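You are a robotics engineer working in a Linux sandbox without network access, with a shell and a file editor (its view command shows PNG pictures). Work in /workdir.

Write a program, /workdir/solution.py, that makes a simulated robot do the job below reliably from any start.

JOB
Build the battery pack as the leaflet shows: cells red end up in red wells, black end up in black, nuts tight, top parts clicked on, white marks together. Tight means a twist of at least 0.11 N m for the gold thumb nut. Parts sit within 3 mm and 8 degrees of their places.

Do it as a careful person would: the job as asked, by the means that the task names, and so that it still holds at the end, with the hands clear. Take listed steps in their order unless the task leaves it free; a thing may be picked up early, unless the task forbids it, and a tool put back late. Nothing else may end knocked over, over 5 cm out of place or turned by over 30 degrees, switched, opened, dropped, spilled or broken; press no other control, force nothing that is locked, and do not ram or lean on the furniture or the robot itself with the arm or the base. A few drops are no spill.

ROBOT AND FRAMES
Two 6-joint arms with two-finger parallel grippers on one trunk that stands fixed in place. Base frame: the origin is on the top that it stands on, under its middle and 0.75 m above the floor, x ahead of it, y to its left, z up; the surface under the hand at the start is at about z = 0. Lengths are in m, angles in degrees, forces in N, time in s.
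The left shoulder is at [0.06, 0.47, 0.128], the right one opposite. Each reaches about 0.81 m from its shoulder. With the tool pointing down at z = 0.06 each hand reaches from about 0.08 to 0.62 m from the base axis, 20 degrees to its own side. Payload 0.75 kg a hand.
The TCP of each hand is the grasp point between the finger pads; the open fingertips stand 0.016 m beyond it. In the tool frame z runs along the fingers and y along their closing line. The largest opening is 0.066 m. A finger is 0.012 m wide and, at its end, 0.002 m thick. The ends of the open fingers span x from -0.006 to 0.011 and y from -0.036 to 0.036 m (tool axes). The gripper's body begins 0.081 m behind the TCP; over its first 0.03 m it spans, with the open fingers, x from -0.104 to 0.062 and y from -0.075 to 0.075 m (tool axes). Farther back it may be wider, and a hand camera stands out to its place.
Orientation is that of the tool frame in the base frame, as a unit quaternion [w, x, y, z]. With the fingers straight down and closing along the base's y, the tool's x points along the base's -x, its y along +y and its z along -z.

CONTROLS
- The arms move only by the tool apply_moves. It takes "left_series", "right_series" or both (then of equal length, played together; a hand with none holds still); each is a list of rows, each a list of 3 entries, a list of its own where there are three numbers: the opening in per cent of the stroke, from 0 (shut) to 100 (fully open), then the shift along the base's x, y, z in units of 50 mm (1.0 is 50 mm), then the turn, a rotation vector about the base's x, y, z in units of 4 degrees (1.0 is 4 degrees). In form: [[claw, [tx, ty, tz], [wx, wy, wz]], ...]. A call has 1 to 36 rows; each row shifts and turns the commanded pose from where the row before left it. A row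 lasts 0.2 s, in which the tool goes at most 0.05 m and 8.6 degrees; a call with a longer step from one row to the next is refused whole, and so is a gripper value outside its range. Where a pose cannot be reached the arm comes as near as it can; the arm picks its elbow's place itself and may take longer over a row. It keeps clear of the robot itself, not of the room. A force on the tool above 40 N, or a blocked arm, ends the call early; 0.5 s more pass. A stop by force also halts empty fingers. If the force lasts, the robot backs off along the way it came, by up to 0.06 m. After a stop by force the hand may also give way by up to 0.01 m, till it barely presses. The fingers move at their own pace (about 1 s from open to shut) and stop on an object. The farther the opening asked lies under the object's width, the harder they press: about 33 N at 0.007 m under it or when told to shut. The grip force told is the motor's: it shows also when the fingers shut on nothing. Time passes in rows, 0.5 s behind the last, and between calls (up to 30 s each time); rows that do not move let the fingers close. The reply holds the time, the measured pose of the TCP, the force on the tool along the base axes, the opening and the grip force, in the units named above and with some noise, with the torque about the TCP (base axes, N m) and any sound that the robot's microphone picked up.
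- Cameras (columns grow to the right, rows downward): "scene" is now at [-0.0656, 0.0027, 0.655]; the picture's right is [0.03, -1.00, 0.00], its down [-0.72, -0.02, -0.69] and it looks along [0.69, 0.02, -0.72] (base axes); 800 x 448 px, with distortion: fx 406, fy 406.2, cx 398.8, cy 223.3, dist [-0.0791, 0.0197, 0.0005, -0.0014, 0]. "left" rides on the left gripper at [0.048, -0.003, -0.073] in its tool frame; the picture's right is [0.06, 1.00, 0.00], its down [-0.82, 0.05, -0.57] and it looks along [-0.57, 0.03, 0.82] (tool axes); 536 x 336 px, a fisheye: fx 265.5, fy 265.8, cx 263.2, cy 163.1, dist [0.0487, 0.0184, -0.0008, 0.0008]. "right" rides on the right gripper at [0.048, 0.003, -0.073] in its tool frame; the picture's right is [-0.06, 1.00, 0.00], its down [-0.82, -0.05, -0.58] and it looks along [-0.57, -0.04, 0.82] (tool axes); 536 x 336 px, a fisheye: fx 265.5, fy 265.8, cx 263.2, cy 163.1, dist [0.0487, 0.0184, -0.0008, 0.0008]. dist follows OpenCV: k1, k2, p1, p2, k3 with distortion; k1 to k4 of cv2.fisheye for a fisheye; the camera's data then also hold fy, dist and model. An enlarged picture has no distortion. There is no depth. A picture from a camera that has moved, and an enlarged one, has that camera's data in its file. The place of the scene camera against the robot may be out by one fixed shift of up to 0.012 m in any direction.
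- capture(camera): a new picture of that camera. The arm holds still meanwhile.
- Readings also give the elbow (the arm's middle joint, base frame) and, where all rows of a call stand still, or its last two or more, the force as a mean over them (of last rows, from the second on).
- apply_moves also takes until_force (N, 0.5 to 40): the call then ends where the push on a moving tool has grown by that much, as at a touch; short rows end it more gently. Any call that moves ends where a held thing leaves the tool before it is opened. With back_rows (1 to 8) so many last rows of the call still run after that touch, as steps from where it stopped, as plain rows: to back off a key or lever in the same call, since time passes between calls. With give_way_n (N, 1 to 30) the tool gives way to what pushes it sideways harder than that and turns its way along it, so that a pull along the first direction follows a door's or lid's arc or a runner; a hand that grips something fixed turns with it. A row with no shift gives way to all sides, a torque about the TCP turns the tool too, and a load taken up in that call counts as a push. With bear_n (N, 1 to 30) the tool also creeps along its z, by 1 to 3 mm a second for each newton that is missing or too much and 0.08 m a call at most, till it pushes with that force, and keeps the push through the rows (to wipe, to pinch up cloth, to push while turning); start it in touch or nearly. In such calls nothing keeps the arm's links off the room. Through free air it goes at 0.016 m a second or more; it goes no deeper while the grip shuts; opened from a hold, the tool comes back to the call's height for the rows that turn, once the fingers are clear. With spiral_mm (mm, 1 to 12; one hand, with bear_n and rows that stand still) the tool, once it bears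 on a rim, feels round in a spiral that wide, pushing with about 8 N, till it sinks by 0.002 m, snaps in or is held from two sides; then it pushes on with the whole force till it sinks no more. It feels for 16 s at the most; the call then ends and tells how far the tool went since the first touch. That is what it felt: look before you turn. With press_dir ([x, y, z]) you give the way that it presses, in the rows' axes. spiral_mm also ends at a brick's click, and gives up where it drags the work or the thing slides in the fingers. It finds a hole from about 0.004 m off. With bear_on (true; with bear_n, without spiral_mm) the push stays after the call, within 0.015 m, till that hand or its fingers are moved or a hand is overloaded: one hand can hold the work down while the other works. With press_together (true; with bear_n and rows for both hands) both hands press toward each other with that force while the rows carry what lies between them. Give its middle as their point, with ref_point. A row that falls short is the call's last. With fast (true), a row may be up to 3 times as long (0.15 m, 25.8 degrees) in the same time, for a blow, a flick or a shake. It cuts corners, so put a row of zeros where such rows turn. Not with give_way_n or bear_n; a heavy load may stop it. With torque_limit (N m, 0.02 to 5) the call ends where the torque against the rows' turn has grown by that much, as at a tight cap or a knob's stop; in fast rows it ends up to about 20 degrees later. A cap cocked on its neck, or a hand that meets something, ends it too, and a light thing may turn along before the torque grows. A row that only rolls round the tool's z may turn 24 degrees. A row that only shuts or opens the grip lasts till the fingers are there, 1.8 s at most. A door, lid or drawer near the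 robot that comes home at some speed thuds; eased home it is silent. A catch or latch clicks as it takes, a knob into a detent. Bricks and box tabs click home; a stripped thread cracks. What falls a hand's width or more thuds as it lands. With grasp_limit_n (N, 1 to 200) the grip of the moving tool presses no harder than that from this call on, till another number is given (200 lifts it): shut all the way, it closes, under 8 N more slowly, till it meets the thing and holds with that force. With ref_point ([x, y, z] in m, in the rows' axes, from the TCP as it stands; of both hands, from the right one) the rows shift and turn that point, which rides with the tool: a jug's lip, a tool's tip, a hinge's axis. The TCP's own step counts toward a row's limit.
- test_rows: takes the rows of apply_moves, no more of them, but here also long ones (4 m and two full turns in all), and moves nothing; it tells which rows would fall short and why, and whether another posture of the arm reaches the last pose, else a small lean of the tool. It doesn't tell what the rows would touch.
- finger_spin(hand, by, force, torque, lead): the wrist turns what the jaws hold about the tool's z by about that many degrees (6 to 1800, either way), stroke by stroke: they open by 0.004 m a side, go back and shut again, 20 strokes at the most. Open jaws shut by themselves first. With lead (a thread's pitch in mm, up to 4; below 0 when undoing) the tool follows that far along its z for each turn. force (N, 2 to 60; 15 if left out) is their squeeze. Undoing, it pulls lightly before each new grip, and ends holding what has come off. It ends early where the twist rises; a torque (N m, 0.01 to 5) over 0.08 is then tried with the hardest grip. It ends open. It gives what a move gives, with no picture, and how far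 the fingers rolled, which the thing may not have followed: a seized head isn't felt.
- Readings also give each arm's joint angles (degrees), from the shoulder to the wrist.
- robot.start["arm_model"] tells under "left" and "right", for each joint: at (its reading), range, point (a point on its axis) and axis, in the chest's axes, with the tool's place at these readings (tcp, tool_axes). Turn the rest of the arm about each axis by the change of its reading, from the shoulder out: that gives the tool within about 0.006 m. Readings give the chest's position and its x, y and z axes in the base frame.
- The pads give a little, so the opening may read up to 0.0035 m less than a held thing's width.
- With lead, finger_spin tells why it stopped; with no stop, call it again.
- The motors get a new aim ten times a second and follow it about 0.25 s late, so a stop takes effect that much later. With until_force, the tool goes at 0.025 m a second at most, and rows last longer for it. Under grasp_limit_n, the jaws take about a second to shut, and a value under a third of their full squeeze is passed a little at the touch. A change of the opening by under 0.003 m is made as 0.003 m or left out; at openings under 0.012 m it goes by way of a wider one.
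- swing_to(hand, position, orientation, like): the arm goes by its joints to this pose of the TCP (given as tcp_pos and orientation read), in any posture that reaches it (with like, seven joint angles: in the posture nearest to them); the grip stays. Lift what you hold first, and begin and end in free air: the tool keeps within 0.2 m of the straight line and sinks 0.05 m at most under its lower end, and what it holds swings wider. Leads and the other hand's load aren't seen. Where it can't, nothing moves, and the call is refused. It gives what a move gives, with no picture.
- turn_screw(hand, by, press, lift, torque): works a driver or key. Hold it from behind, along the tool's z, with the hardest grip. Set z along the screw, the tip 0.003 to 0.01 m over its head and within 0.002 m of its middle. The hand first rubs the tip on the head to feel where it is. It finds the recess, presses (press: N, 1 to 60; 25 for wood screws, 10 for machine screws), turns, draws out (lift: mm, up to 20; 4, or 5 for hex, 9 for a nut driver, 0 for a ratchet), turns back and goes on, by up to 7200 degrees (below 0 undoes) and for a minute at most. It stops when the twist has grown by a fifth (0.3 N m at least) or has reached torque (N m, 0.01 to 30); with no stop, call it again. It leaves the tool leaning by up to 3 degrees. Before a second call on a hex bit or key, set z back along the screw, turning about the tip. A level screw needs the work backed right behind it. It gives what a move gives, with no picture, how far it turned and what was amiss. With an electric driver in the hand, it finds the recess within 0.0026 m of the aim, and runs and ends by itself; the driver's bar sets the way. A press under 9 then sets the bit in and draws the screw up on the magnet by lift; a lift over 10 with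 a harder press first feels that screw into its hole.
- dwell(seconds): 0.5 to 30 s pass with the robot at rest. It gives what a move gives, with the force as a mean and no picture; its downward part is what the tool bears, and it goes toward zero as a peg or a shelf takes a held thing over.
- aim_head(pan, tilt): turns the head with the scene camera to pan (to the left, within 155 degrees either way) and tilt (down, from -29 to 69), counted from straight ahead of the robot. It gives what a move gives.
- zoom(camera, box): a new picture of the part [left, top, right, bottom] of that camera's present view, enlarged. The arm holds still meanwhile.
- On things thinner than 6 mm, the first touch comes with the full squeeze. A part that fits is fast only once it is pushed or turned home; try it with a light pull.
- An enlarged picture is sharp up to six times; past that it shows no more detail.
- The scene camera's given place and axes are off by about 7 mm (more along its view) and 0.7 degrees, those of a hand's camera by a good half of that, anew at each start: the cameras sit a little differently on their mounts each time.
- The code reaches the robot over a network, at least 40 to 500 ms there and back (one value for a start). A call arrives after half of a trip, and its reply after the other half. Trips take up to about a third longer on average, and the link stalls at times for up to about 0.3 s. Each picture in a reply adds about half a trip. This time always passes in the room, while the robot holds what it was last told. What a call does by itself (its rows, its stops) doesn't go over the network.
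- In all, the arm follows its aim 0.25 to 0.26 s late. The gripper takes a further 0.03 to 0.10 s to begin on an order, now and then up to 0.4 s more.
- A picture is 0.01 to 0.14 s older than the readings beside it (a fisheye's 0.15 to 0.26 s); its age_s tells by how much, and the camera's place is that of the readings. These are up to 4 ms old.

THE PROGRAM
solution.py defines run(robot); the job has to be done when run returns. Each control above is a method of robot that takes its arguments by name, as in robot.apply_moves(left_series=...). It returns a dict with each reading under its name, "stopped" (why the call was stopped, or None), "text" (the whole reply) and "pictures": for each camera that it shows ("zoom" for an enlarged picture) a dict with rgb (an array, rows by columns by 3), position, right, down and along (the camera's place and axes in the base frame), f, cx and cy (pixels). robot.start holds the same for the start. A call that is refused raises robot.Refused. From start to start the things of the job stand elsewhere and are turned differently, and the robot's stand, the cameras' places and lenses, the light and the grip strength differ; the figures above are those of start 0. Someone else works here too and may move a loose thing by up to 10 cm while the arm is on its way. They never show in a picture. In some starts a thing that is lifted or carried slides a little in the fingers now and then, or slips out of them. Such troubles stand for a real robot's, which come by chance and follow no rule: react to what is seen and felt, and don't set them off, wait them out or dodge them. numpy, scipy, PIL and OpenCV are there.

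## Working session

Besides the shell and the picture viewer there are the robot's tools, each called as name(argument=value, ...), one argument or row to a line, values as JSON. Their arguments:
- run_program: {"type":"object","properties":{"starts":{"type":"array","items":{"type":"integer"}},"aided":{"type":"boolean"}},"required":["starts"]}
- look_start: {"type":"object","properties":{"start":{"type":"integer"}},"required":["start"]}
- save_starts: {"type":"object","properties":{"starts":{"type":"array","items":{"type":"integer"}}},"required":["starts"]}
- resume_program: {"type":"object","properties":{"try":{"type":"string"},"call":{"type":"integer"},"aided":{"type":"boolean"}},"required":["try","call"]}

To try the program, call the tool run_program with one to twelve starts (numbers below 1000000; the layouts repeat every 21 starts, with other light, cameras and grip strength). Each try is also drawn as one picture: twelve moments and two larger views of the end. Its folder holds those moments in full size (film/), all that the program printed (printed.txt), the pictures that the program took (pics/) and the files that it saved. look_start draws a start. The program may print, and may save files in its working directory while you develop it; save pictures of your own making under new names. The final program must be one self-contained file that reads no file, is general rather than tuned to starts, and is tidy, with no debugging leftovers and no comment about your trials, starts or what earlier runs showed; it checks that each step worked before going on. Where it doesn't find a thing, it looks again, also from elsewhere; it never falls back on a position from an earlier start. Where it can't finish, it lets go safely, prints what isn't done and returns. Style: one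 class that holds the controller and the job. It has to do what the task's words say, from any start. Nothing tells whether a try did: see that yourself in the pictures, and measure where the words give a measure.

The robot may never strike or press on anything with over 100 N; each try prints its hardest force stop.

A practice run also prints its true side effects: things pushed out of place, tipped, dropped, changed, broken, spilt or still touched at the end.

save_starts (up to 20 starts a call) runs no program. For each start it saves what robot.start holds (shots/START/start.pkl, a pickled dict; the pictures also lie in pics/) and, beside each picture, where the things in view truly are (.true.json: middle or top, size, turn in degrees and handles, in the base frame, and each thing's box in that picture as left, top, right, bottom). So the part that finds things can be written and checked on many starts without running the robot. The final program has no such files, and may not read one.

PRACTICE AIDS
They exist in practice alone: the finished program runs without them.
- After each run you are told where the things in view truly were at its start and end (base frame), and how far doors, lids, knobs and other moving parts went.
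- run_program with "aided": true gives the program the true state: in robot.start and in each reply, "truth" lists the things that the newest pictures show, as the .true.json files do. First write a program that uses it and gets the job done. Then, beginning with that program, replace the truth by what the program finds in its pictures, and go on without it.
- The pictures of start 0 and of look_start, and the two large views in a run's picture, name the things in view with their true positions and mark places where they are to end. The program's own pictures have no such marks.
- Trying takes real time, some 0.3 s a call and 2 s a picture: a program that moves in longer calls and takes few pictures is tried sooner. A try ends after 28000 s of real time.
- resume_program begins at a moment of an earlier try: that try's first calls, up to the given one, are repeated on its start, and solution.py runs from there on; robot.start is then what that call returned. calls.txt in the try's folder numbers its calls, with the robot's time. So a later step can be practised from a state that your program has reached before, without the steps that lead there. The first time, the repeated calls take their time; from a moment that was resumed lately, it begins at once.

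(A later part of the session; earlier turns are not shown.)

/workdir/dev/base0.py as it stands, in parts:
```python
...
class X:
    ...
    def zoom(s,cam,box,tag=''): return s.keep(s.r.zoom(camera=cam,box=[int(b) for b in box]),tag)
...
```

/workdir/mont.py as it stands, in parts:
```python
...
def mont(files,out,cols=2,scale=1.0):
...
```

View /workdir/v/a.png

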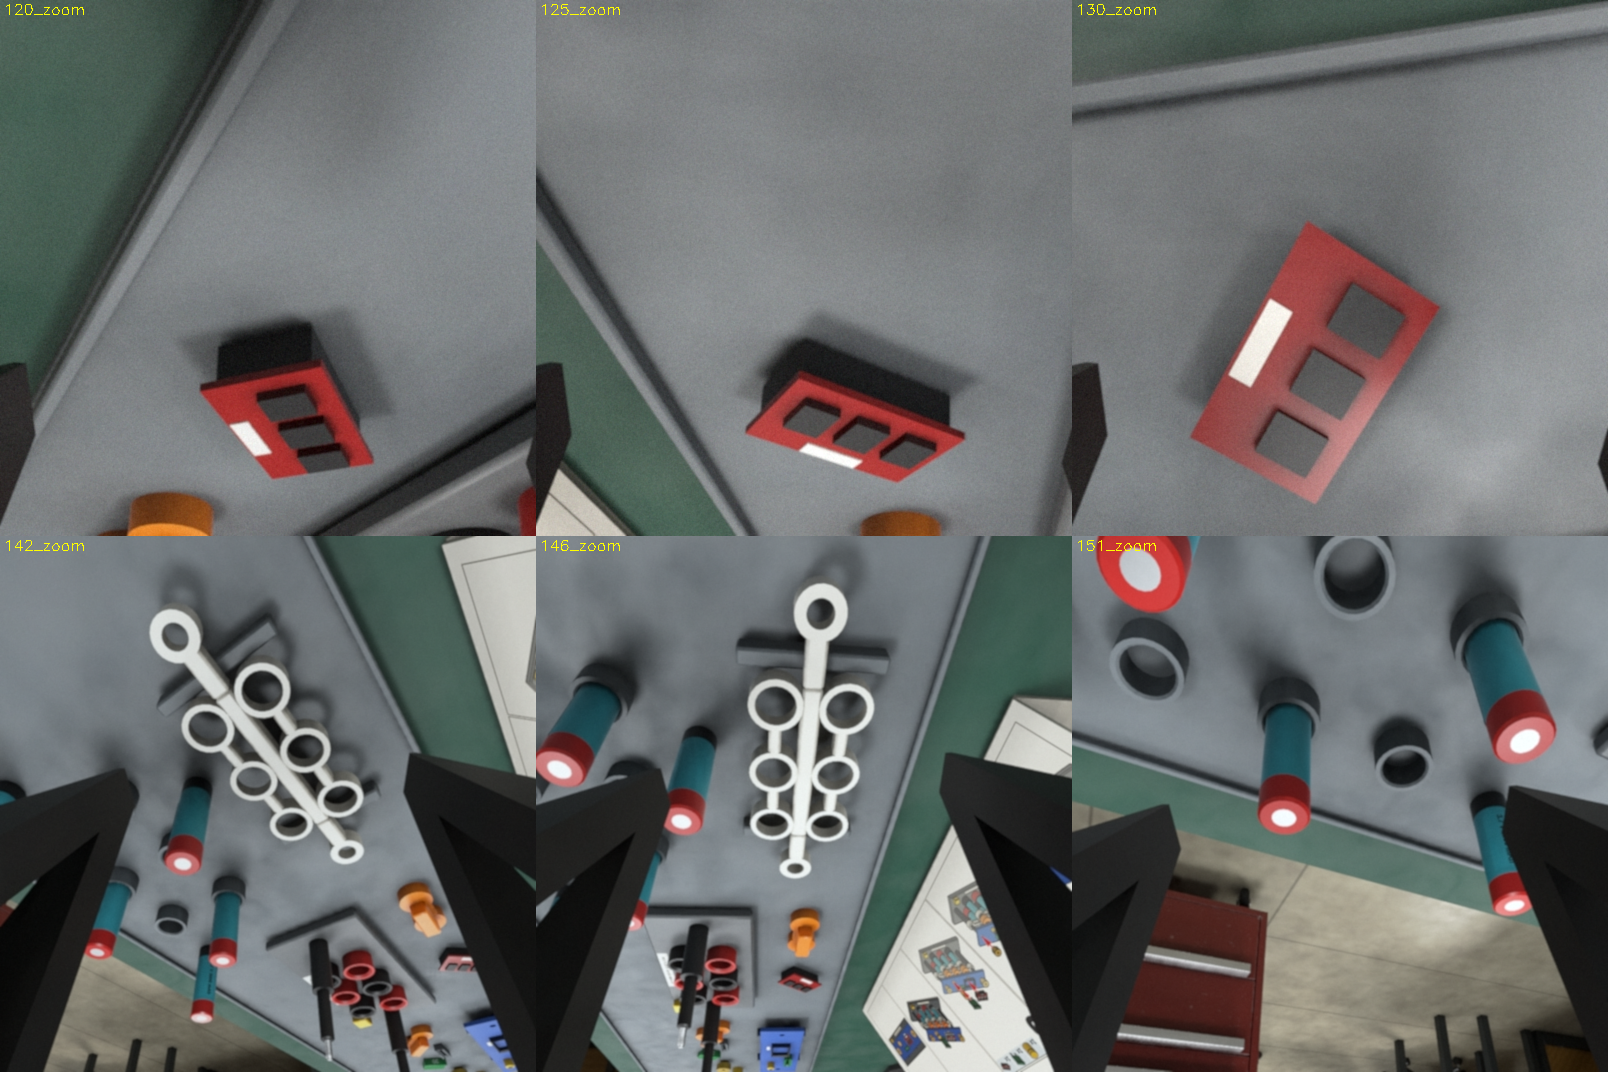

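View /workdir/v/b.png

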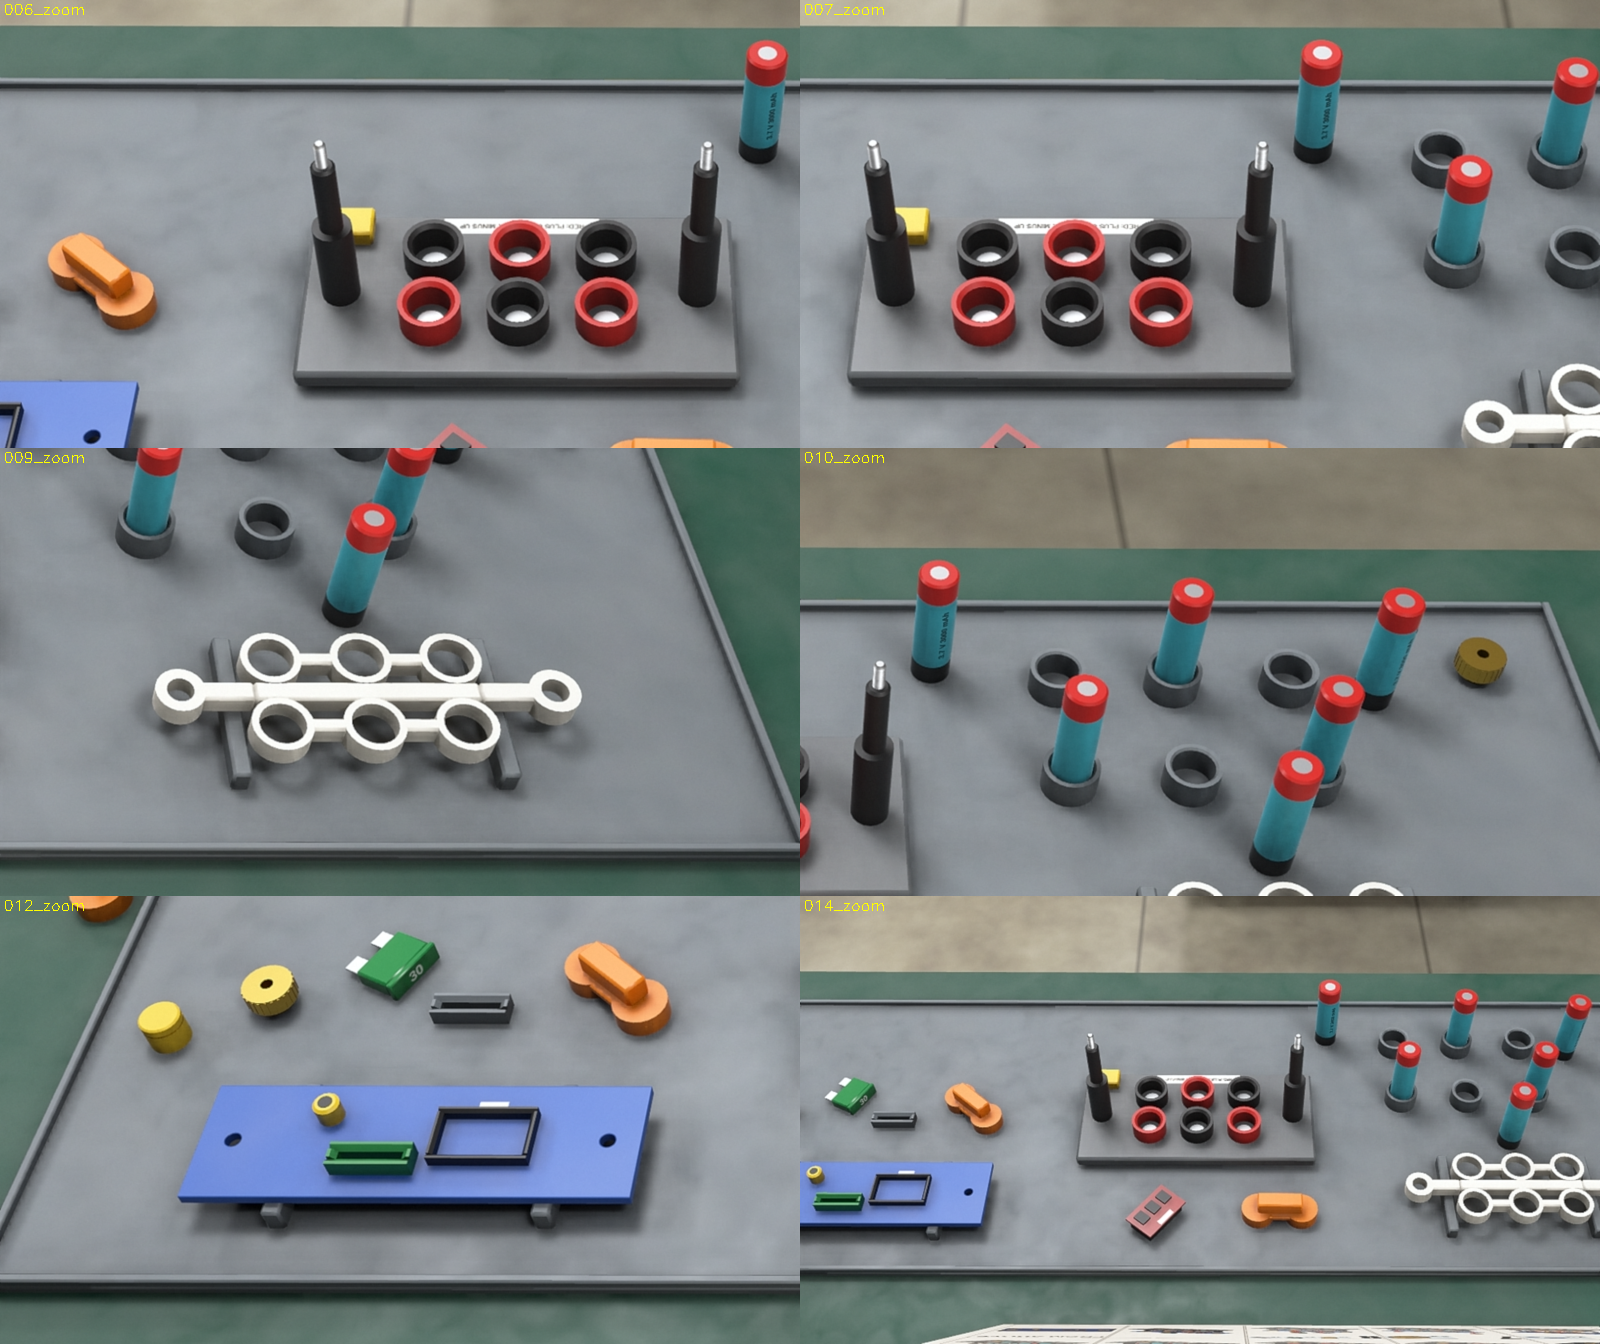

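```bash
cd /workdir/dev; cat > a3.py <<'E'
from base0 import *
import glob
seen={}
for f in glob.glob('../runs/007*/log.pkl'):
    for d in pickle.load(open(f,'rb')):
        T=d.get('truth',[]); T=T['things'] if isinstance(T,dict) else T
        for t in T: seen.setdefault(t['name'],t)
for t in seen.values(): print(t)
L=pickle.load(open('../runs/007_start3/log.pkl','rb'))
print([ (k,type(v).__name__) for k,v in L[-1].items()]); print(L[-1]['text']); print(L[-2].keys())
c=[d for d in L if d['tag']=='sc']
def bp(c,u,v,z):
    c=c['pictures']['zoom']
    d=c['along']+c['right']*(u-c['cx'])/c['f']+c['down']*(v-c['cy'])/c['f']
    return ((c['position']+d*(z/1000-c['position'][2])/d[2])*1000).round(1)
print('plate',bp(c[0],294,375,13),bp(c[0],738,375,13),bp(c[0],730,219,13),bp(c[0],738,387,5))
print('wells',[bp(c[0],u,v,27) for u,v in ((429,301),(518,301),(606,301),(433,244),(520,244),(606,244),(398,301),(461,301),(405,301))])
print('post',bp(c[0],341,293,13),bp(c[0],698,293,13))
print('label',bp(c[0],445,219,13),bp(c[0],599,219,13),bp(c[0],599,233,13),'block',bp(c[0],375,208,20),bp(c[0],375,234,20),bp(c[0],340,234,20))
print('spacer',[bp(c[3],u,v-448,27) for u,v in ((179,688),(555,688),(267,654),(360,654),(452,654),(281,722),(375,722),(469,722))])
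print('rails',[bp(c[3],u,v-448,17) for u,v in ((209,639),(227,639),(231,777),(250,777),(502,777),(520,777))])
print('rings',[bp(c[4],u-800,v-448,17) for u,v in ((1055,669),(1288,669),(1191,767),(1162,767))])
print('cover',[bp(c[6],u,v-896,21) for u,v in ((178,1197),(632,1199),(654,1087),(221,1086),(233,1139),(608,1140),(480,1102),(509,1107))])
print('cov top',[bp(c[6],u,v-896,29) for u,v in ((327,1104),(324,1157),(411,1157),(417,1142),(425,1157),(531,1157),(540,1108),(438,1108))])
print('crails',[bp(c[6],u,v-896,17) for u,v in ((261,1215),(280,1215),(531,1215),(551,1215))],'fh',[bp(c[6],u,v-896,14) for u,v in ((430,1009),(511,1009),(514,994))])
w=[d for d in L if d['tag']=='wide']
cv2.imwrite('../v/a.png',np.vstack([cv2.imread(f'../runs/007_start3/pics/0{n}_zoom.png') for n in (13,15)]))
print('tray',bp(w[1],400,106,10),bp(w[1],400,374,10),bp(c[4],746,155,10),bp(c[6],0,346,10))
E
python3 a3.py
```

```text
{'name': 'pack cell', 'centre': [0.546, -0.075, 0.038], 'size': [0.018, 0.018, 0.065], 'yaw': -3.0, 'tilt': 0, 'foot_top_z': [0.005, 0.07]}
{'name': 'cell spacer frame', 'centre': [0.365, -0.22, 0.022], 'size': [0.177, 0.059, 0.01], 'yaw': 90.0, 'tilt': 0, 'foot_top_z': [0.017, 0.027]}
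{'name': 'cell link', 'centre': [0.341, 0.138, 0.016], 'size': [0.025, 0.058, 0.022], 'yaw': -40.0, 'tilt': 0, 'foot_top_z': [0.005, 0.027]}
{'name': 'pack cover', 'centre': [0.36, 0.28, 0.025], 'size': [0.184, 0.056, 0.015], 'yaw': 90.0, 'tilt': 0, 'foot_top_z': [0.017, 0.032]}
{'name': 'gold thumb nut', 'centre': [0.543, -0.33, 0.012], 'size': [0.022, 0.022, 0.014], 'yaw': 170.0, 'tilt': 0, 'foot_top_z': [0.005, 0.019]}
{'name': 'balance module', 'centre': [0.593, -0.033, 0.006], 'size': [0.04, 0.025, 0.012], 'yaw': 86.0, 'tilt': 0, 'foot_top_z': [0.0, 0.012]}
{'name': 'green plug-in fuse', 'centre': [0.556, 0.377, 0.01], 'size': [0.03, 0.01, 0.031], 'yaw': -23.0, 'tilt': 88, 'foot_top_z': [0.004, 0.016]}
{'name': 'yellow dust cap', 'centre': [0.446, 0.394, 0.013], 'size': [0.018, 0.018, 0.016], 'yaw': 41.0, 'tilt': 0, 'foot_top_z': [0.005, 0.021]}
[('stopped', 'NoneType'), ('text', 'str'), ('1.71 times; it has an f, cx and cy of its own', 'str'), ('truth', 'list'), ('pictures', 'dict'), ('tag', 'str'), ('cmd', 'dict')]
1.71 times; it has an f, cx and cy of its own
dict_keys(['stopped', 'text', 't', 'left_tcp_pos', 'left_orientation', 'left_wrist_force', 'left_mean force', 'left_moment', 'left_opening', 'left_gripper_force', 'left_joint angles', 'left_elbow', 'right_tcp_pos', 'right_orientation', 'right_wrist_force', 'right_mean force', 'right_moment', 'right_opening', 'right_gripper_force', 'right_joint angles', 'right_elbow', "right joints allow a turn about the tool's z of", 'chest position', 'chest axes', 'head pan, tilt', 'truth', 'pictures', 'tag', 'cmd'])
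plate [400.2 127.7  13. ] [400.1 -59.5  13. ] [487.3 -60.3  13. ] [399.7 -60.    5. ]
wells [array([428.9,  71.5,  27. ]), array([428.8,  33.6,  27. ]), array([428.8,  -3.9,  27. ]), array([460.7,  71.7,  27. ]), array([460.6,  33.6,  27. ]), array([460.6,  -4. ,  27. ]), array([428.9,  84.7,  27. ]), array([428.9,  57.9,  27. ]), array([428.9,  81.7,  27. ])]
post [444.5 111.9  13. ] [444.4 -44.3  13. ]
label [487.3  68.7  13. ] [487.3  -1.   13. ] [478.9  -1.   13. ] block [487.8  99.8  20. ] [472.4  98.6  20. ] [472.4 114.2  20. ]
spacer [array([ 367.6, -136. ,   27. ]), array([ 367.5, -290.6,   27. ]), array([ 384.8, -174.8,   27. ]), array([ 384.8, -213.6,   27. ]), array([ 384.7, -252. ,   27. ]), array([ 350.9, -175.3,   27. ]), array([ 350.9, -213.4,   27. ]), array([ 350.9, -251.4,   27. ])]
rails [array([ 399.9, -154. ,   17. ]), array([ 399.9, -161.7,   17. ]), array([ 331.3, -153.8,   17. ]), array([ 331.3, -161.5,   17. ]), array([ 331.2, -262.8,   17. ]), array([ 331.2, -270. ,   17. ])]
rings [array([ 526.5, -133.3,   17. ]), array([ 526.5, -242.1,   17. ]), array([ 466.7, -187.8,   17. ]), array([ 466.7, -174.9,   17. ])]
cover [array([336.4, 373.5,  21. ]), array([335.3, 189.6,  21. ]), array([391. , 189.8,  21. ]), array([391.7, 373.8,  21. ]), array([364.6, 360.2,  21. ]), array([364. , 204.5,  21. ]), array([383.3, 261.9,  21. ]), array([380.7, 249.2,  21. ])]
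cov top [array([376.6, 322. ,  29. ]), array([350.3, 315.8,  29. ]), array([350.3, 280.5,  29. ]), array([357.6, 279.9,  29. ]), array([350.3, 274.8,  29. ]), array([350.3, 231.7,  29. ]), array([374.5, 233. ,  29. ]), array([374.5, 275.4,  29. ])]
crails [array([330.4, 339.4,  17. ]), array([330.4, 331.8,  17. ]), array([330.4, 230.3,  17. ]), array([330.4, 222.3,  17. ])] fh [array([438.9, 298.6,  14. ]), array([438.9, 262.5,  14. ]), array([447.4, 263. ,  14. ])]
tray [578.3  35.3  10. ] [303.2  28.2  10. ] [ 577.1 -379.    10. ] [322.2 444.7  10. ]
```

```bash
mkdir -p /workdir/src && cd /workdir/src && cat > 10_geometry.py <<'E'
"""Builds the six-cell battery pack with two arms, guided by models of the parts fitted to the pictures.

Lengths are in mm and angles in degrees; a pose is a 4 x 4 matrix.
"""
import itertools
from types import SimpleNamespace as Record

import cv2
import numpy as np
from scipy.spatial import ConvexHull
from scipy.spatial.transform import Rotation

norm = np.linalg.norm
X, Y, Z = np.eye(3)


# ---------------------------------------------------------------- geometry

def unit(v):
    return v / (norm(v, axis=-1, keepdims=True) + 1e-12)


def turn(vector):
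    """The rotation matrix of a rotation vector in degrees."""
    return cv2.Rodrigues(np.radians(np.asarray(vector, float)))[0]


def turn_vector(R):
    return Rotation.from_matrix(R).as_rotvec(degrees=True)


def pose(p=(0, 0, 0), R=None):
    T = np.eye(4)
    T[:3, 3] = p
    if R is not None:
        T[:3, :3] = R
    return T


def inverse(T):
    return pose(-T[:3, :3].T @ T[:3, 3], T[:3, :3].T)


def place(T, points):
    return np.asarray(points, float) @ T[:3, :3].T + T[:3, 3]


def shifted(T, by):
    return pose(by) @ T


def about(point, vector):
    """The motion that turns about a point."""
    R = turn(vector)
    return pose(point - R @ point, R)


def angle(a, b):
    return np.degrees(np.arccos(np.clip(unit(a) @ unit(b), -1, 1)))


def wrap(degrees, period=360):
    return (degrees + period / 2) % period - period / 2


def heading(v):
    return np.degrees(np.arctan2(v[1], v[0]))


def turn_onto(a, b):
    """The rotation vector that takes direction a to direction b."""
    return unit(np.cross(a, b)) * angle(a, b)


def between(A, B, share):
    w = turn_vector(B[:3, :3] @ A[:3, :3].T)
    return pose(A[:3, 3] + share * (B[:3, 3] - A[:3, 3]), turn(share * w) @ A[:3, :3])


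def apart(A, B):
    """The distance and the angle between two poses."""
    return norm(A[:3, 3] - B[:3, 3]), norm(turn_vector(A[:3, :3] @ B[:3, :3].T))


def tool(azimuth, lean):
    """A tool orientation whose fingers close level and lean from straight down toward an azimuth."""
    return turn(azimuth * Z) @ turn(-lean * Y) @ np.diag([-1.0, 1, -1])


def ramp(value, low, high):
    return np.clip((value - low) / (high - low), 0, 1)


# ---------------------------------------------------------------- solids

RED, ORANGE, YELLOW, GREEN, TEAL, BLUE, BLACK, GREY, WHITE, STEEL, MAT, ANY = range(12)
BRIGHTNESS = np.array([1, 1, 1, 1, 1, 1, 0.25, 1, 2.2, 1, 1, 1])


def box(colour, x, y, z, half_x, half_y):
    """A box about x, y that spans the pair of heights z."""
    return 'box', (x - half_x, y - half_y, z[0], x + half_x, y + half_y, z[1], colour)


def tube(colour, x, y, z, radius, bore=0):
    """An upright cylinder or tube about x, y that spans the pair of heights z."""
    return 'tube', (x, y, z[0], z[1], radius, bore, colour)


def hull(colour, corners):
    return 'hull', (np.array(corners, float), colour)


def solid(*pieces):
    """A shape made of boxes, tubes and convex hulls, with points and tangents along its edges."""
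    shape = Record(boxes=np.array([p for k, p in pieces if k == 'box'], float).reshape(-1, 7),
                   tubes=np.array([p for k, p in pieces if k == 'tube'], float).reshape(-1, 7), hulls=[])
    lines, points, tangents = [], [], []
    for b in shape.boxes:
        corners = np.array(list(itertools.product(*zip(b[:3], b[3:6]))))
        lines += [corners[[i, i | bit]] for i in range(8) for bit in (1, 2, 4) if not i & bit]
    for corners, colour in (p for k, p in pieces if k == 'hull'):
        faces = ConvexHull(corners)
        shape.hulls.append((np.unique(faces.equations.round(6), axis=0), colour))
        lines += [corners[list(pair)] for pair in
                  sorted({pair for face in faces.simplices for pair in itertools.combinations(sorted(face), 2)})]
    for a, b in lines:
        n = int(np.clip(norm(b - a) / 2.37, 2, 40))
        points.append(a + np.outer((np.arange(n) + 0.7) / (n + 0.4), b - a))
        tangents.append(np.tile(unit(b - a), (n, 1)))
    a = np.linspace(0, 2 * np.pi, 32, endpoint=False)
    for x, y, low, high, radius, bore, _ in shape.tubes:
        for r, z in itertools.product((radius, bore) if bore else (radius,), (low, high)):
            points.append(np.c_[x + r * np.cos(a), y + r * np.sin(a), z + 0 * a])
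            tangents.append(np.c_[-np.sin(a), np.cos(a), 0 * a])
    shape.points, shape.tangents = np.vstack(points), np.vstack(tangents)
    shape.low, shape.high = shape.points.min(0), shape.points.max(0)
    shape.middle, shape.radius = (shape.low + shape.high) / 2, norm(shape.high - shape.low) / 2
    return shape


def outline(shape, eye):
    """The shape's edge points and tangents, with the flanks of its cylinders as seen from the eye."""
    points, tangents = [shape.points], [shape.tangents]
    share = np.linspace(0.08, 0.92, 12)
    for x, y, low, high, radius, _, _ in shape.tubes:
        distance = np.hypot(eye[0] - x, eye[1] - y)
        if distance > radius and high - low > 2:
            for side in (-1, 1):
                a = np.arctan2(eye[1] - y, eye[0] - x) + side * np.arccos(radius / distance)
                foot = [x + 1.002 * radius * np.cos(a), y + 1.002 * radius * np.sin(a), low]
                points.append(foot + np.outer(share * (high - low), Z))
                tangents.append(np.tile(Z, (len(share), 1)))
    return np.vstack(points), np.vstack(tangents)


def cast_shape(shape, eye, rays):
    """Depth, colour and normal where rays from the eye first meet the shape, all in its own frame."""
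    rays = np.where(np.abs(rays) < 1e-9, 1e-9, rays)
    depth, colour, normal = np.full(len(rays), np.inf), np.full(len(rays), ANY), np.zeros(rays.shape)
    rows = np.arange(len(rays))

    def take(t, colours, normals_of):
        k = t.argmin(1)
        hit = t[rows, k] < depth
        depth[hit], colour[hit] = t[rows, k][hit], colours[k[hit]]
        normal[hit] = normals_of(rows[hit], k[hit])

    if len(shape.boxes):
        a, b = ((shape.boxes[:, i:i + 3] - eye) / rays[:, None] for i in (0, 3))
        enter, leave = np.minimum(a, b), np.maximum(a, b).min(2)
        first = enter.max(2)
        take(np.where((first < leave) & (first > 0), first, np.inf), shape.boxes[:, 6],
             lambda i, k: -np.sign(rays[i]) * np.eye(3)[enter[i, k].argmax(1)])
    if len(shape.tubes):
        t = shape.tubes
        off = eye[:2] - t[:, :2]
        flat = (rays[:, :2] ** 2).sum(1)[:, None]
        nearest = -(rays[:, :2] @ off.T) / flat
        miss = (off ** 2).sum(1) - nearest ** 2 * flat
        outer, inner = (np.sqrt(np.maximum(t[:, i] ** 2 - miss, 0) / flat) for i in (4, 5))
        a, b = ((t[:, i] - eye[2]) / rays[:, 2:] for i in (2, 3))
        cap = np.minimum(a, b)
        first, leave = np.maximum(cap, nearest - outer), np.minimum(np.maximum(a, b), nearest + outer)
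        in_bore = np.abs(first - nearest) < inner
        first = np.where(in_bore, nearest + inner, first)

        def tube_normals(i, k):
            wall = unit(off[k] + first[i, k, None] * rays[i, :2]) * np.where(in_bore[i, k], -1, 1)[:, None]
            return np.where((first[i, k] == cap[i, k])[:, None], -np.sign(rays[i]) * Z, np.c_[wall, 0 * i])

        take(np.where((first < leave) & (first > 0), first, np.inf), t[:, 6], tube_normals)
    for planes, paint in shape.hulls:
        slope = rays @ planes[:, :3].T
        cross = -(planes[:, :3] @ eye + planes[:, 3]) / np.where(slope == 0, 1e-12, slope)
        enter = np.where(slope < 0, cross, -np.inf)
        first, leave = enter.max(1), np.where(slope < 0, np.inf, cross).min(1)
        take(np.where((first < leave) & (first > 0), first, np.inf)[:, None], np.array([paint]),
             lambda i, k: planes[enter[i].argmax(1), :3])
    return depth, colour, normal


def cast(bodies, eye, rays):
    """Depth, colour, normal and index of the body that each unit ray from the eye meets first."""
    depth, colour = np.full(len(rays), np.inf), np.full(len(rays), ANY)
    normal, which = np.zeros(rays.shape), np.full(len(rays), -1)
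    for index, body in enumerate(bodies):
        to_middle = place(body.T, body.shape.middle) - eye
        near = np.flatnonzero(to_middle @ to_middle - (rays @ to_middle) ** 2 < body.shape.radius ** 2)
        if len(near):
            d, c, n = cast_shape(body.shape, place(inverse(body.T), eye), rays[near] @ body.T[:3, :3])
            front = d < depth[near]
            i = near[front]
            depth[i], colour[i], normal[i], which[i] = d[front], c[front], n[front] @ body.T[:3, :3].T, index
    return depth, colour, normal, which


E
cat > 30_vision.py <<'E'
# ---------------------------------------------------------------- vision

def make_view(picture, T):
    """A pinhole picture taken from camera pose T, balanced so that the tray comes out mid grey."""
    rgb = picture['rgb'].astype(np.float32)
    few = rgb[::4, ::4].reshape(-1, 3)
    value = few.max(1)
    grey = few[(value - few.min(1) < 0.17 * value) & (value > 62) & (value < 215)]
    if len(grey) > 0.03 * len(few):
        rgb *= 128 / np.median(grey, axis=0)
    return Record(rgb=cv2.GaussianBlur(rgb, (0, 0), 0.7), T=T, f=picture['f'],
                  centre=np.array([picture['cx'], picture['cy']]), size=np.array(rgb.shape[1::-1]))


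def project(view, points):
    p = place(inverse(view.T), points)
    return view.centre + view.f * p[..., :2] / np.maximum(p[..., 2:], 1)


def sight(view, pixels):
    """The unit rays through pixels."""
    p = (np.asarray(pixels, float) - view.centre) / view.f
    return unit(np.concatenate([p, np.ones_like(p[..., :1])], -1)) @ view.T[:3, :3].T


def at_height(view, pixels, z):
    rays = sight(view, pixels)
    return view.T[:3, 3] + rays * (z - view.T[2, 3]) / rays[..., 2:]


def in_frame(view, pixels, margin=3):
    return ((pixels > margin) & (pixels < view.size - 1 - margin)).all(-1)


def colour_shares(rgb):
    """How well each pixel of a float image fits each colour class, from 0 to 1, along a new last axis."""
    hue, saturation, value = cv2.split(cv2.cvtColor(rgb, cv2.COLOR_RGB2HSV))
    lit = ramp(saturation * value, 8, 22)

    def vivid(middle, width, least):
        return (ramp(np.abs(wrap(hue - middle)), width + 7, width) * ramp(saturation, least - 0.12, least + 0.05) * lit)

    plain = 1 - ramp(saturation, 0.2, 0.38) * lit
    shares = [vivid(357, 11, 0.33), vivid(24, 8, 0.38), vivid(49, 9, 0.42), vivid(130, 14, 0.52),
              vivid(187, 12, 0.45), vivid(226, 14, 0.35), plain * ramp(value, 115, 70),
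              plain * ramp(value, 20, 45) * ramp(value, 225, 180), plain * ramp(value, 85, 165), plain,
              vivid(150, 18, 0.18), np.ones_like(hue)]
    return np.stack(shares, -1)


def visible_edges(view, body, scene):
    """The body's edge points that the view should show, with what it should show to either side of them."""
    eye = view.T[:3, 3]
    local, tangents = outline(body.shape, place(inverse(body.T), eye))
    points = place(body.T, local)
    pixels = project(view, points)
    index = np.flatnonzero(in_frame(view, pixels, 6) & ((points - eye) @ view.T[:3, 2] > 25))
    distance = norm(points[index] - eye, axis=1)
    index = index[cast(scene, eye, unit(points[index] - eye))[0] > distance - 0.5]
    along = unit(project(view, points[index] + 0.1 * tangents[index] @ body.T[:3, :3].T) - pixels[index])
    across = along[:, ::-1] * [1, -1]
    slot = np.c_[pixels[index] // 5, np.abs(along[:, 0]) > 0.7]
    single = np.unique(slot, axis=0, return_index=True)[1]
    index, across = index[single], across[single]
    sides = [cast(scene, eye, sight(view, pixels[index] + s * across)) for s in (-2, 2)]
    colours = np.array([side[1] for side in sides])
    shade = np.array([BRIGHTNESS[side[1]] * (0.5 + 0.5 * np.maximum(side[2][:, 2], 0)) for side in sides])
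    alike = (sides[0][2] * sides[1][2]).sum(1) > 0.7
    keep = (colours[0] != colours[1]) | ~alike & (np.abs(shade[0] - shade[1]) > 0.15 * shade.max(0))
    plain = np.isin(colours, (BLACK, GREY, WHITE)).all(0) | (colours[0] == colours[1])
    contrast = np.log(shade[1] / shade[0])
    rise = np.where(plain & (np.abs(contrast) > 0.3), np.sign(contrast), 0)
    return Record(index=index[keep], local=local[index[keep]], across=across[keep], colours=colours[:, keep],
                  rise=rise[keep])


def edge_scores(view, pixels, edges, reach):
    """How much the picture looks like each expected edge, at each whole step across it within reach."""
    steps = np.arange(-reach - 4, reach + 5)
    along = edges.across[:, ::-1] * [1, -1]
    grid = pixels[:, None] + steps[:, None] * edges.across[:, None]
    profile = sum(cv2.remap(view.rgb, (grid + s * along[:, None]).astype(np.float32), None, cv2.INTER_LINEAR,
                            borderMode=cv2.BORDER_REPLICATE) for s in (-1.3, 0, 1.3)) / 3
    change = (profile[:, 2:] - profile[:, :-2]) / 2
    slope = norm(change, axis=2)
    shares = colour_shares(profile)
    rows = np.arange(len(pixels))
    before, after = shares[rows, 1:-7, edges.colours[0]], shares[rows, 7:-1, edges.colours[1]]
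    swapped = shares[rows, 1:-7, edges.colours[1]] * shares[rows, 7:-1, edges.colours[0]]
    differ = ((edges.colours[0] != edges.colours[1]) & (edges.rise == 0))[:, None]
    inner = slope[:, 3:-3]
    score = inner / (inner + 6) * ramp(inner, 1.2, 2.5) * (0.12 + 0.88 * before) * (0.12 + 0.88 * after)
    score *= np.where(differ, 1 - 0.7 * swapped, 1) * (change[:, 3:-3].sum(2) * edges.rise[:, None] >= 0)
    return score, slope[:, 2:-2]


def find_edges(view, body, edges, reach):
    """Where the expected edges lie in the picture, and how sure each of them is."""
    pixels = project(view, place(body.T, edges.local))
    score, slope = edge_scores(view, pixels, edges, reach)
    steps = np.arange(-reach, reach + 1)
    score = score * (slope[:, 1:-1] >= np.maximum(slope[:, :-2], slope[:, 2:]))
    best = (score * np.exp(-0.4 * (steps / reach) ** 2)).argmax(1)
    rows = np.arange(len(best))
    a, b, c = (slope[rows, best + k] for k in range(3))
    offset = steps[best] + np.clip(0.5 * (a - c) / np.minimum(a - 2 * b + c, -1e-6), -0.5, 0.5)
    sure = score[rows, best]
    return pixels + offset[:, None] * edges.across, np.where(sure > 0.06, sure, 0)


def freedom(members, pivot, shift, twist, axes=np.eye(3)):
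    """One unknown motion of bodies or views, with its expected shift and twist along three axes."""
    return Record(members=members, pivot=np.array(pivot, float), axes=np.array(axes), step=np.zeros(6),
                  spread=np.r_[np.ones(3) * shift, np.ones(3) * twist])


def among(thing, things):
    return any(thing is other for other in things)


def fit(pairs, scene, freedoms, reaches=(12, 7, 4, 3)):
    """Moves the freedoms till the edges of each (view, body) pair lie on those of the picture.

    Returns, for each pair, the share of its expected edges that were found, and their number.
    """
    prior = np.diag(np.concatenate([f.spread for f in freedoms]) ** -2.0)
    quality = []
    for reach in reaches:
        found = []
        for view, body in pairs:
            edges = visible_edges(view, body, scene)
            found.append((edges, *find_edges(view, body, edges, reach)) if len(edges.index) else None)
        for tolerance in (0.6 * reach, 0.4 * reach, 0.25 * reach, 0.25 * reach):
            H, g = prior.copy(), -prior @ np.concatenate([f.step for f in freedoms])
            quality = []
            for (view, body), match in zip(pairs, found):
                if match is None:
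                    quality.append((0.0, 0))
                    continue
                edges, pixels, sure = match
                points = place(body.T, edges.local)
                error = ((pixels - project(view, points)) * edges.across).sum(1)
                seen = place(inverse(view.T), points)
                pull = np.c_[edges.across, -(edges.across * seen[:, :2]).sum(1) / seen[:, 2]]
                pull = (pull * view.f / seen[:, 2:]) @ view.T[:3, :3].T
                J = np.hstack([(among(body, f.members) - among(view, f.members))
                               * np.c_[pull @ f.axes, np.radians(np.cross(points - f.pivot, pull) @ f.axes)]
                               for f in freedoms])
                weight = sure / (1 + (error / tolerance) ** 2) ** 2
                weight *= 60 / (60 + weight.sum()) * 4 / max(tolerance, 1)
                H += J.T @ (weight[:, None] * J)
                g += J.T @ (weight * error)
                quality.append((float(np.mean((sure > 0.15) & (np.abs(error) < 1.6))), len(error)))
            covariance = np.linalg.inv(H)
            for k, (f, step) in enumerate(zip(freedoms, (covariance @ g).reshape(-1, 6))):
                motion = shifted(about(f.pivot, f.axes @ step[3:]), f.axes @ step[:3])
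                for member in f.members:
                    member.T = motion @ member.T
                f.step = f.step + step
                f.pivot = f.pivot + f.axes @ step[:3]
                f.doubt = np.sqrt(np.diag(covariance)[6 * k:6 * k + 6])
    return quality


def best_shift(view, bodies, scene, reach):
    """The shift in pixels, within reach, that lays the bodies' colours best over the picture, and how well."""
    pixels = project(view, np.vstack([place(b.T, b.shape.points) for b in bodies]))
    low, high = np.maximum(pixels.min(0) - 14, 0), np.minimum(pixels.max(0) + 14, view.size - 1)
    if (high - low < 12).any():
        return np.zeros(2), 0.0
    cell = int(np.clip(np.sqrt(np.prod(high - low)) / 55, 2, 5))
    shares = colour_shares(cv2.resize(view.rgb, None, fx=1 / cell, fy=1 / cell, interpolation=cv2.INTER_AREA))
    low, high = (low // cell).astype(int), np.minimum(high // cell, np.array(shares.shape[1::-1]) - 1).astype(int)
    grid = np.stack(np.meshgrid(*map(np.arange, low, high + 1)), -1)
    _, colour, _, which = cast(scene, view.T[:3, 3], sight(view, (grid.reshape(-1, 2) + 0.5) * cell - 0.5))
    colour, which = colour.reshape(grid.shape[:2]), which.reshape(grid.shape[:2])
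    own = np.isin(which, [i for i, b in enumerate(scene) if among(b, bodies)])
    span = int(reach // cell) + 1
    total, area = np.zeros((2 * span + 1,) * 2, np.float32), 0
    for paint in (RED, ORANGE, YELLOW, GREEN, TEAL, BLUE, BLACK, WHITE):
        mask = (own & (colour == paint)).astype(np.float32)
        if mask.sum() > 3:
            rim = cv2.dilate(mask, np.ones((7, 7))) * (colour != paint) * (own | (colour != BLACK))
            worth = (0.4 if paint in (BLACK, WHITE) else 1) / np.sqrt(mask.sum())
            padded = np.pad(shares[..., paint].astype(np.float32), span)
            window = padded[low[1]:high[1] + 2 * span + 1, low[0]:high[0] + 2 * span + 1]
            kernel = mask - rim * min(1, 0.8 * mask.sum() / (rim.sum() + 1))
            total += worth * cv2.matchTemplate(window, kernel.astype(np.float32), cv2.TM_CCORR)
            area += worth * mask.sum()
    if not area:
        return np.zeros(2), 0.0
    offsets = np.stack(np.meshgrid(*[np.arange(-span, span + 1)] * 2), -1) * cell
    total = total / area * (1 - 0.15 * (offsets ** 2).sum(-1) / reach ** 2)
    best = np.unravel_index(total.argmax(), total.shape)
    return offsets[best].astype(float), float(total[best])


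def swing_view(view, point, shift):
    """The turn of a camera about its own place that moves a point by a shift in its picture."""
    pixel = project(view, point)
    return about(view.T[:3, 3], turn_onto(sight(view, pixel + shift), sight(view, pixel)))


E
cd ../dev; cat > models.py <<'E'
exec(open('/workdir/src/10_geometry.py').read()); exec(open('/workdir/src/30_vision.py').read())
np.set_printoptions(precision=2,suppress=True,linewidth=170)
P=dict(hx=44,hy=94,hz=8,wx=16.5,wy=38,wo=13.4,wi=10.3,wz=22,py=78,p1=8,p1z=52,p2=5.5,p2z=93,p3=2.5,p3z=106,bx=35,by=73,bhx=7.5,bhy=9,bz=15,lx=38.5,lhx=4.5,lhy=35,dr=6,
 cr=9.1,cb=9,ct=53,cd=4.5,
 so=13,si=10.4,spo=10.5,spi=6,sw=4,sz=10,sbw=2,sbz=8,
 tx=138,ty=415,tz=5,tw=4,r1x=85,r2x=25,r1y=-170,rdy=55,ro=13,ri=10.3,rz=12,sx=-75,sy=-250,sry=54,srx=34,srw=4,srz=12,cx=-80,cy=250,cry=54,crx=34,fx=0,fy=250,fhx=4.5,fhy=18,fz=9,
 lr=12.5,lz=11,lbw=8,lbz=8,lhw=5,lhl=17,
 vx=28,vy=92,vz=4,vh=3.5,vsx=13,vsy=40,vsr=6,vsz=15,vfx=-10,vfy=17,vfhx=4.5,vfhy=18,vfz=13,vmx=-2,vmy=-28,vmhx=12.5,vmhy=21,vmw=2,vmz=9,vwx=18,vwy=-27,vwhx=2,vwhy=6,
 nr=11,nz=5,nh=7,nb=2.7,kr=9,kz=16,
 mx=12.5,my=20,mz0=8,mz1=10,mbx=10,mby=18,mcx=-3,mcy=12,mch=4,mcw=4.5,mwx=10,mwhx=2,mwhy=7,
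 uw=14,ut=4,uz0=9,uz1=28,ulx=8.5,ulw=4,ult=0.6,uhw=15,uht=5)
import json,os
if os.path.exists('/workdir/dev/P.json'): P.update(json.load(open('/workdir/dev/P.json')))
def build(name,P):
    p=Record(**P); W=[(sx*p.wx,k*p.wy,RED if (sx>0)==(k==0) else BLACK) for sx in (-1,1) for k in (-1,0,1)]
    if name=='holder': return solid(box(GREY,0,0,(0,p.hz),p.hx,p.hy),*[tube(c,x,y,(p.hz,p.wz),p.wo,p.wi) for x,y,c in W],*[tube(WHITE,x,y,(p.hz,p.hz+.2),p.dr) for x,y,c in W],
        *[t for s in (-1,1) for t in (tube(BLACK,0,s*p.py,(p.hz,p.p1z),p.p1),tube(BLACK,0,s*p.py,(p.p1z,p.p2z),p.p2),tube(STEEL,0,s*p.py,(p.p2z,p.p3z),p.p3))],
        box(YELLOW,p.bx,p.by,(p.hz,p.bz),p.bhx,p.bhy),box(WHITE,p.lx,0,(p.hz,p.hz+.2),p.lhx,p.lhy))
    if name=='cell': return solid(tube(BLACK,0,0,(0,p.cb),p.cr),tube(TEAL,0,0,(p.cb,p.ct),p.cr),tube(RED,0,0,(p.ct,65),p.cr),tube(STEEL,0,0,(65,65.2),p.cd))
    if name=='spacer': return solid(*[tube(WHITE,x,y,(0,p.sz),p.so,p.si) for x,y,c in W],*[tube(WHITE,0,s*p.py,(0,p.sz),p.spo,p.spi) for s in (-1,1)],box(WHITE,0,0,(0,p.sz),p.sw,p.py-p.spi-1),
        *[box(WHITE,a*p.wx,b*p.wy/2,(p.sz-p.sbz,p.sz),p.sbw,p.wy/2-p.si-.5) for a in (-1,1) for b in (-1,1)])
    if name=='tray': return solid(box(GREY,0,0,(-5,0),p.tx,p.ty),*[box(GREY,s*(p.tx-p.tw/2),0,(0,p.tz),p.tw/2,p.ty) for s in (-1,1)],*[box(GREY,0,s*(p.ty-p.tw/2),(0,p.tz),p.tx,p.tw/2) for s in (-1,1)],
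        *[tube(GREY,x,p.r1y-k*p.rdy,(0,p.rz),p.ro,p.ri) for x in (p.r1x,p.r2x) for k in range(3)],*[box(GREY,p.sx,p.sy+s*p.sry,(0,p.srz),p.srx,p.srw) for s in (-1,1)],*[box(GREY,p.cx,p.cy+s*p.cry,(0,p.srz),p.crx,p.srw) for s in (-1,1)],box(GREY,p.fx,p.fy,(0,p.fz),p.fhx,p.fhy))
    if name=='link': return solid(*[tube(ORANGE,s*p.wx,0,(0,p.lz),p.lr) for s in (-1,1)],box(ORANGE,0,0,(p.lbz,p.lz),p.wx,p.lbw),box(ORANGE,0,0,(p.lz,22),p.lhl,p.lhw))
    if name=='cover': return solid(box(BLUE,0,0,(0,p.vz),p.vx,p.vy),*[tube(BLACK,0,s*p.py,(p.vz,p.vz+.05),p.vh) for s in (-1,1)],tube(YELLOW,p.vsx,p.vsy,(p.vz,p.vsz),p.vsr),box(GREEN,p.vfx,p.vfy,(p.vz,p.vfz),p.vfhx,p.vfhy),
        *[box(BLACK,p.vmx+s*(p.vmhx-p.vmw/2),p.vmy,(p.vz,p.vmz),p.vmw/2,p.vmhy) for s in (-1,1)],*[box(BLACK,p.vmx,p.vmy+s*(p.vmhy-p.vmw/2),(p.vz,p.vmz),p.vmhx,p.vmw/2) for s in (-1,1)],box(WHITE,p.vwx,p.vwy,(p.vz,p.vz+.2),p.vwhx,p.vwhy))
    if name=='nut': return solid(tube(YELLOW,0,0,(0,p.nz),p.nh),tube(YELLOW,0,0,(p.nz,14),p.nr,p.nb))
    if name=='cap': return solid(tube(YELLOW,0,0,(0,p.kz),p.kr))
    if name=='module': return solid(box(BLACK,0,0,(0,p.mz0),p.mbx,p.mby),box(RED,0,0,(p.mz0,p.mz1),p.mx,p.my),*[box(BLACK,p.mcx,k*p.mcy,(p.mz1,12),p.mcw,p.mch) for k in (-1,0,1)],box(WHITE,p.mwx,0,(p.mz1,p.mz1+.2),p.mwhx,p.mwhy))
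    if name=='fuse': return solid(box(GREEN,0,0,(p.uz0,p.uz1),p.ut,p.uw),box(GREEN,0,0,(p.uz1,31),p.uht,p.uhw),*[box(WHITE,0,s*p.ulx,(0,p.uz0),p.ult,p.ulw) for s in (-1,1)])
    if name=='mat': return solid(box(MAT,0,0,(-10,0),320,700))
NAMES=['holder','cell','spacer','tray','link','cover','nut','cap','module','fuse','mat']
def draw(view,bodies,scene,scale=1,raw=None):
    im=np.clip(view.rgb[:,:,::-1],0,255).astype(np.uint8).copy()
    im=cv2.resize(im,None,fx=scale,fy=scale,interpolation=cv2.INTER_CUBIC)
    for b in bodies:
        e=visible_edges(view,b,scene)
        if not len(e.index): continue
        px,sure=find_edges(view,b,e,3); p0=project(view,place(b.T,e.local))
        for a,c,s in zip(p0,px,sure):
            ok=s>0.15 and norm(a-c)<1.6
            cv2.circle(im,tuple((((a+.5)*scale-.5)*8).astype(int)),9,(0,255,0) if ok else (255,0,255),-1,cv2.LINE_AA,3)
    return im
def cam_pose(c): 
    R=np.c_[c['right'],c['down'],c['along']]; u,_,vt=np.linalg.svd(R)
    return pose(np.array(c['position'])*1000,u@vt)
E
cat > ba0.py <<'E'
from models import *
import pickle,glob,sys,time
sys.path.append('..'); from mont import mont
KIND={'pack cell':('cell',32.5,0),'cell spacer frame':('spacer',5,-90),'cell link':('link',11,-90),'pack cover':('cover',7.5,-90),'gold thumb nut':('nut',7,0),'balance module':('module',6,-90),'green plug-in fuse':('fuse',15.5,-90),'yellow dust cap':('cap',8,0)}
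def truth_bodies(T,S):
    B=[]
    for t in T:
        if t['name'] not in KIND: continue
        n,h,y=KIND[t['name']]; R=turn((t['yaw']+y)*Z)
        if n=='fuse' and t['tilt']>45: R=R@turn(-t['tilt']*Y)
        B.append(Record(name=n,shape=S[n],T=pose(np.array(t['centre'])*1000-R@(h*Z),R),tilt=t['tilt']))
    sp=[b for b in B if b.name=='spacer'][0]; o=np.array([sp.T[0,3]+75,30,5])
    return [Record(name='holder',shape=S['holder'],T=pose(o)),Record(name='tray',shape=S['tray'],T=pose(o)),Record(name='mat',shape=S['mat'],T=pose([o[0]-140,0,0]))]+B
def load(run,S):
    L=pickle.load(open(run+'/log.pkl','rb')); fs=sorted(glob.glob(run+'/pics/*zoom.png')); Z_=[];st=None
    for d in L:
        if 'left_tcp_pos' in d: st=d
        if 'zoom' in d['pictures']: Z_.append((d,st))
    V=[]
    for f,(d,st) in zip(fs,Z_):
        c=dict(d['pictures']['zoom']); c['rgb']=cv2.imread(f)[:,:,::-1]
        v=make_view(c,cam_pose(c)); v.T0=v.T.copy(); v.tag=d['tag']; v.st=st; v.file=f; v.cam='scene' if v.size[0]>600 else min(('left','right'),key=lambda h:norm(np.array(st[h+'_tcp_pos'])-c['position'])); V.append(v)
    T=[d['truth'] for d in L if 'scene' in d['pictures']][0]
    return V,truth_bodies(T,S)
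if __name__=='__main__':
    S={n:build(n,P) for n in NAMES}
    V,B=load('../runs/007_start3',S)
    sv=[v for v in V if v.cam=='scene']
    s,q=best_shift(sv[0],[B[0]],B,80); print(s,q); M=swing_view(sv[0],B[0].T[:3,3],s)
    for v in sv: v.T=M@v.T
    t=time.time();f=freedom(sv,B[0].T[:3,3],10,1)
    print(np.array(fit([(v,b) for v in sv for b in B if b.name in('cell','cover','spacer')],B,[f],(12,12,7,4)))[:,0],f.step,time.time()-t)
    mont([draw(sv[i],B,B) for i in (0,3,4,6,7,9)],'../v/a.png',2)
E
python3 ba0.py
```

```text
[-10. -10.] 0.8035228719934822
[0.79 0.   0.   0.   0.   0.   0.   0.4  0.8  0.87 0.   0.79 0.   0.   0.61 0.   0.   0.   0.   0.   0.   0.   0.   0.33 0.   0.   0.8  0.89 0.74 0.84 0.61 0.   0.76
 0.87 0.8  0.84 0.78 0.84 1.   0.   0.   0.   0.   0.   0.   0.   0.   0.81 0.   0.   0.   0.   0.   0.   0.   0.38 0.   0.   0.   0.   0.   0.   0.   0.42 0.88 0.89
 0.88 0.98 0.87 0.96 0.68 0.35 0.81 0.92 0.88 0.98 0.91 0.92 0.76 0.  ] [-3.41  0.13  8.96 -0.1  -0.5   0.16] 0.9356021881103516
(1344, 1600, 3)
```

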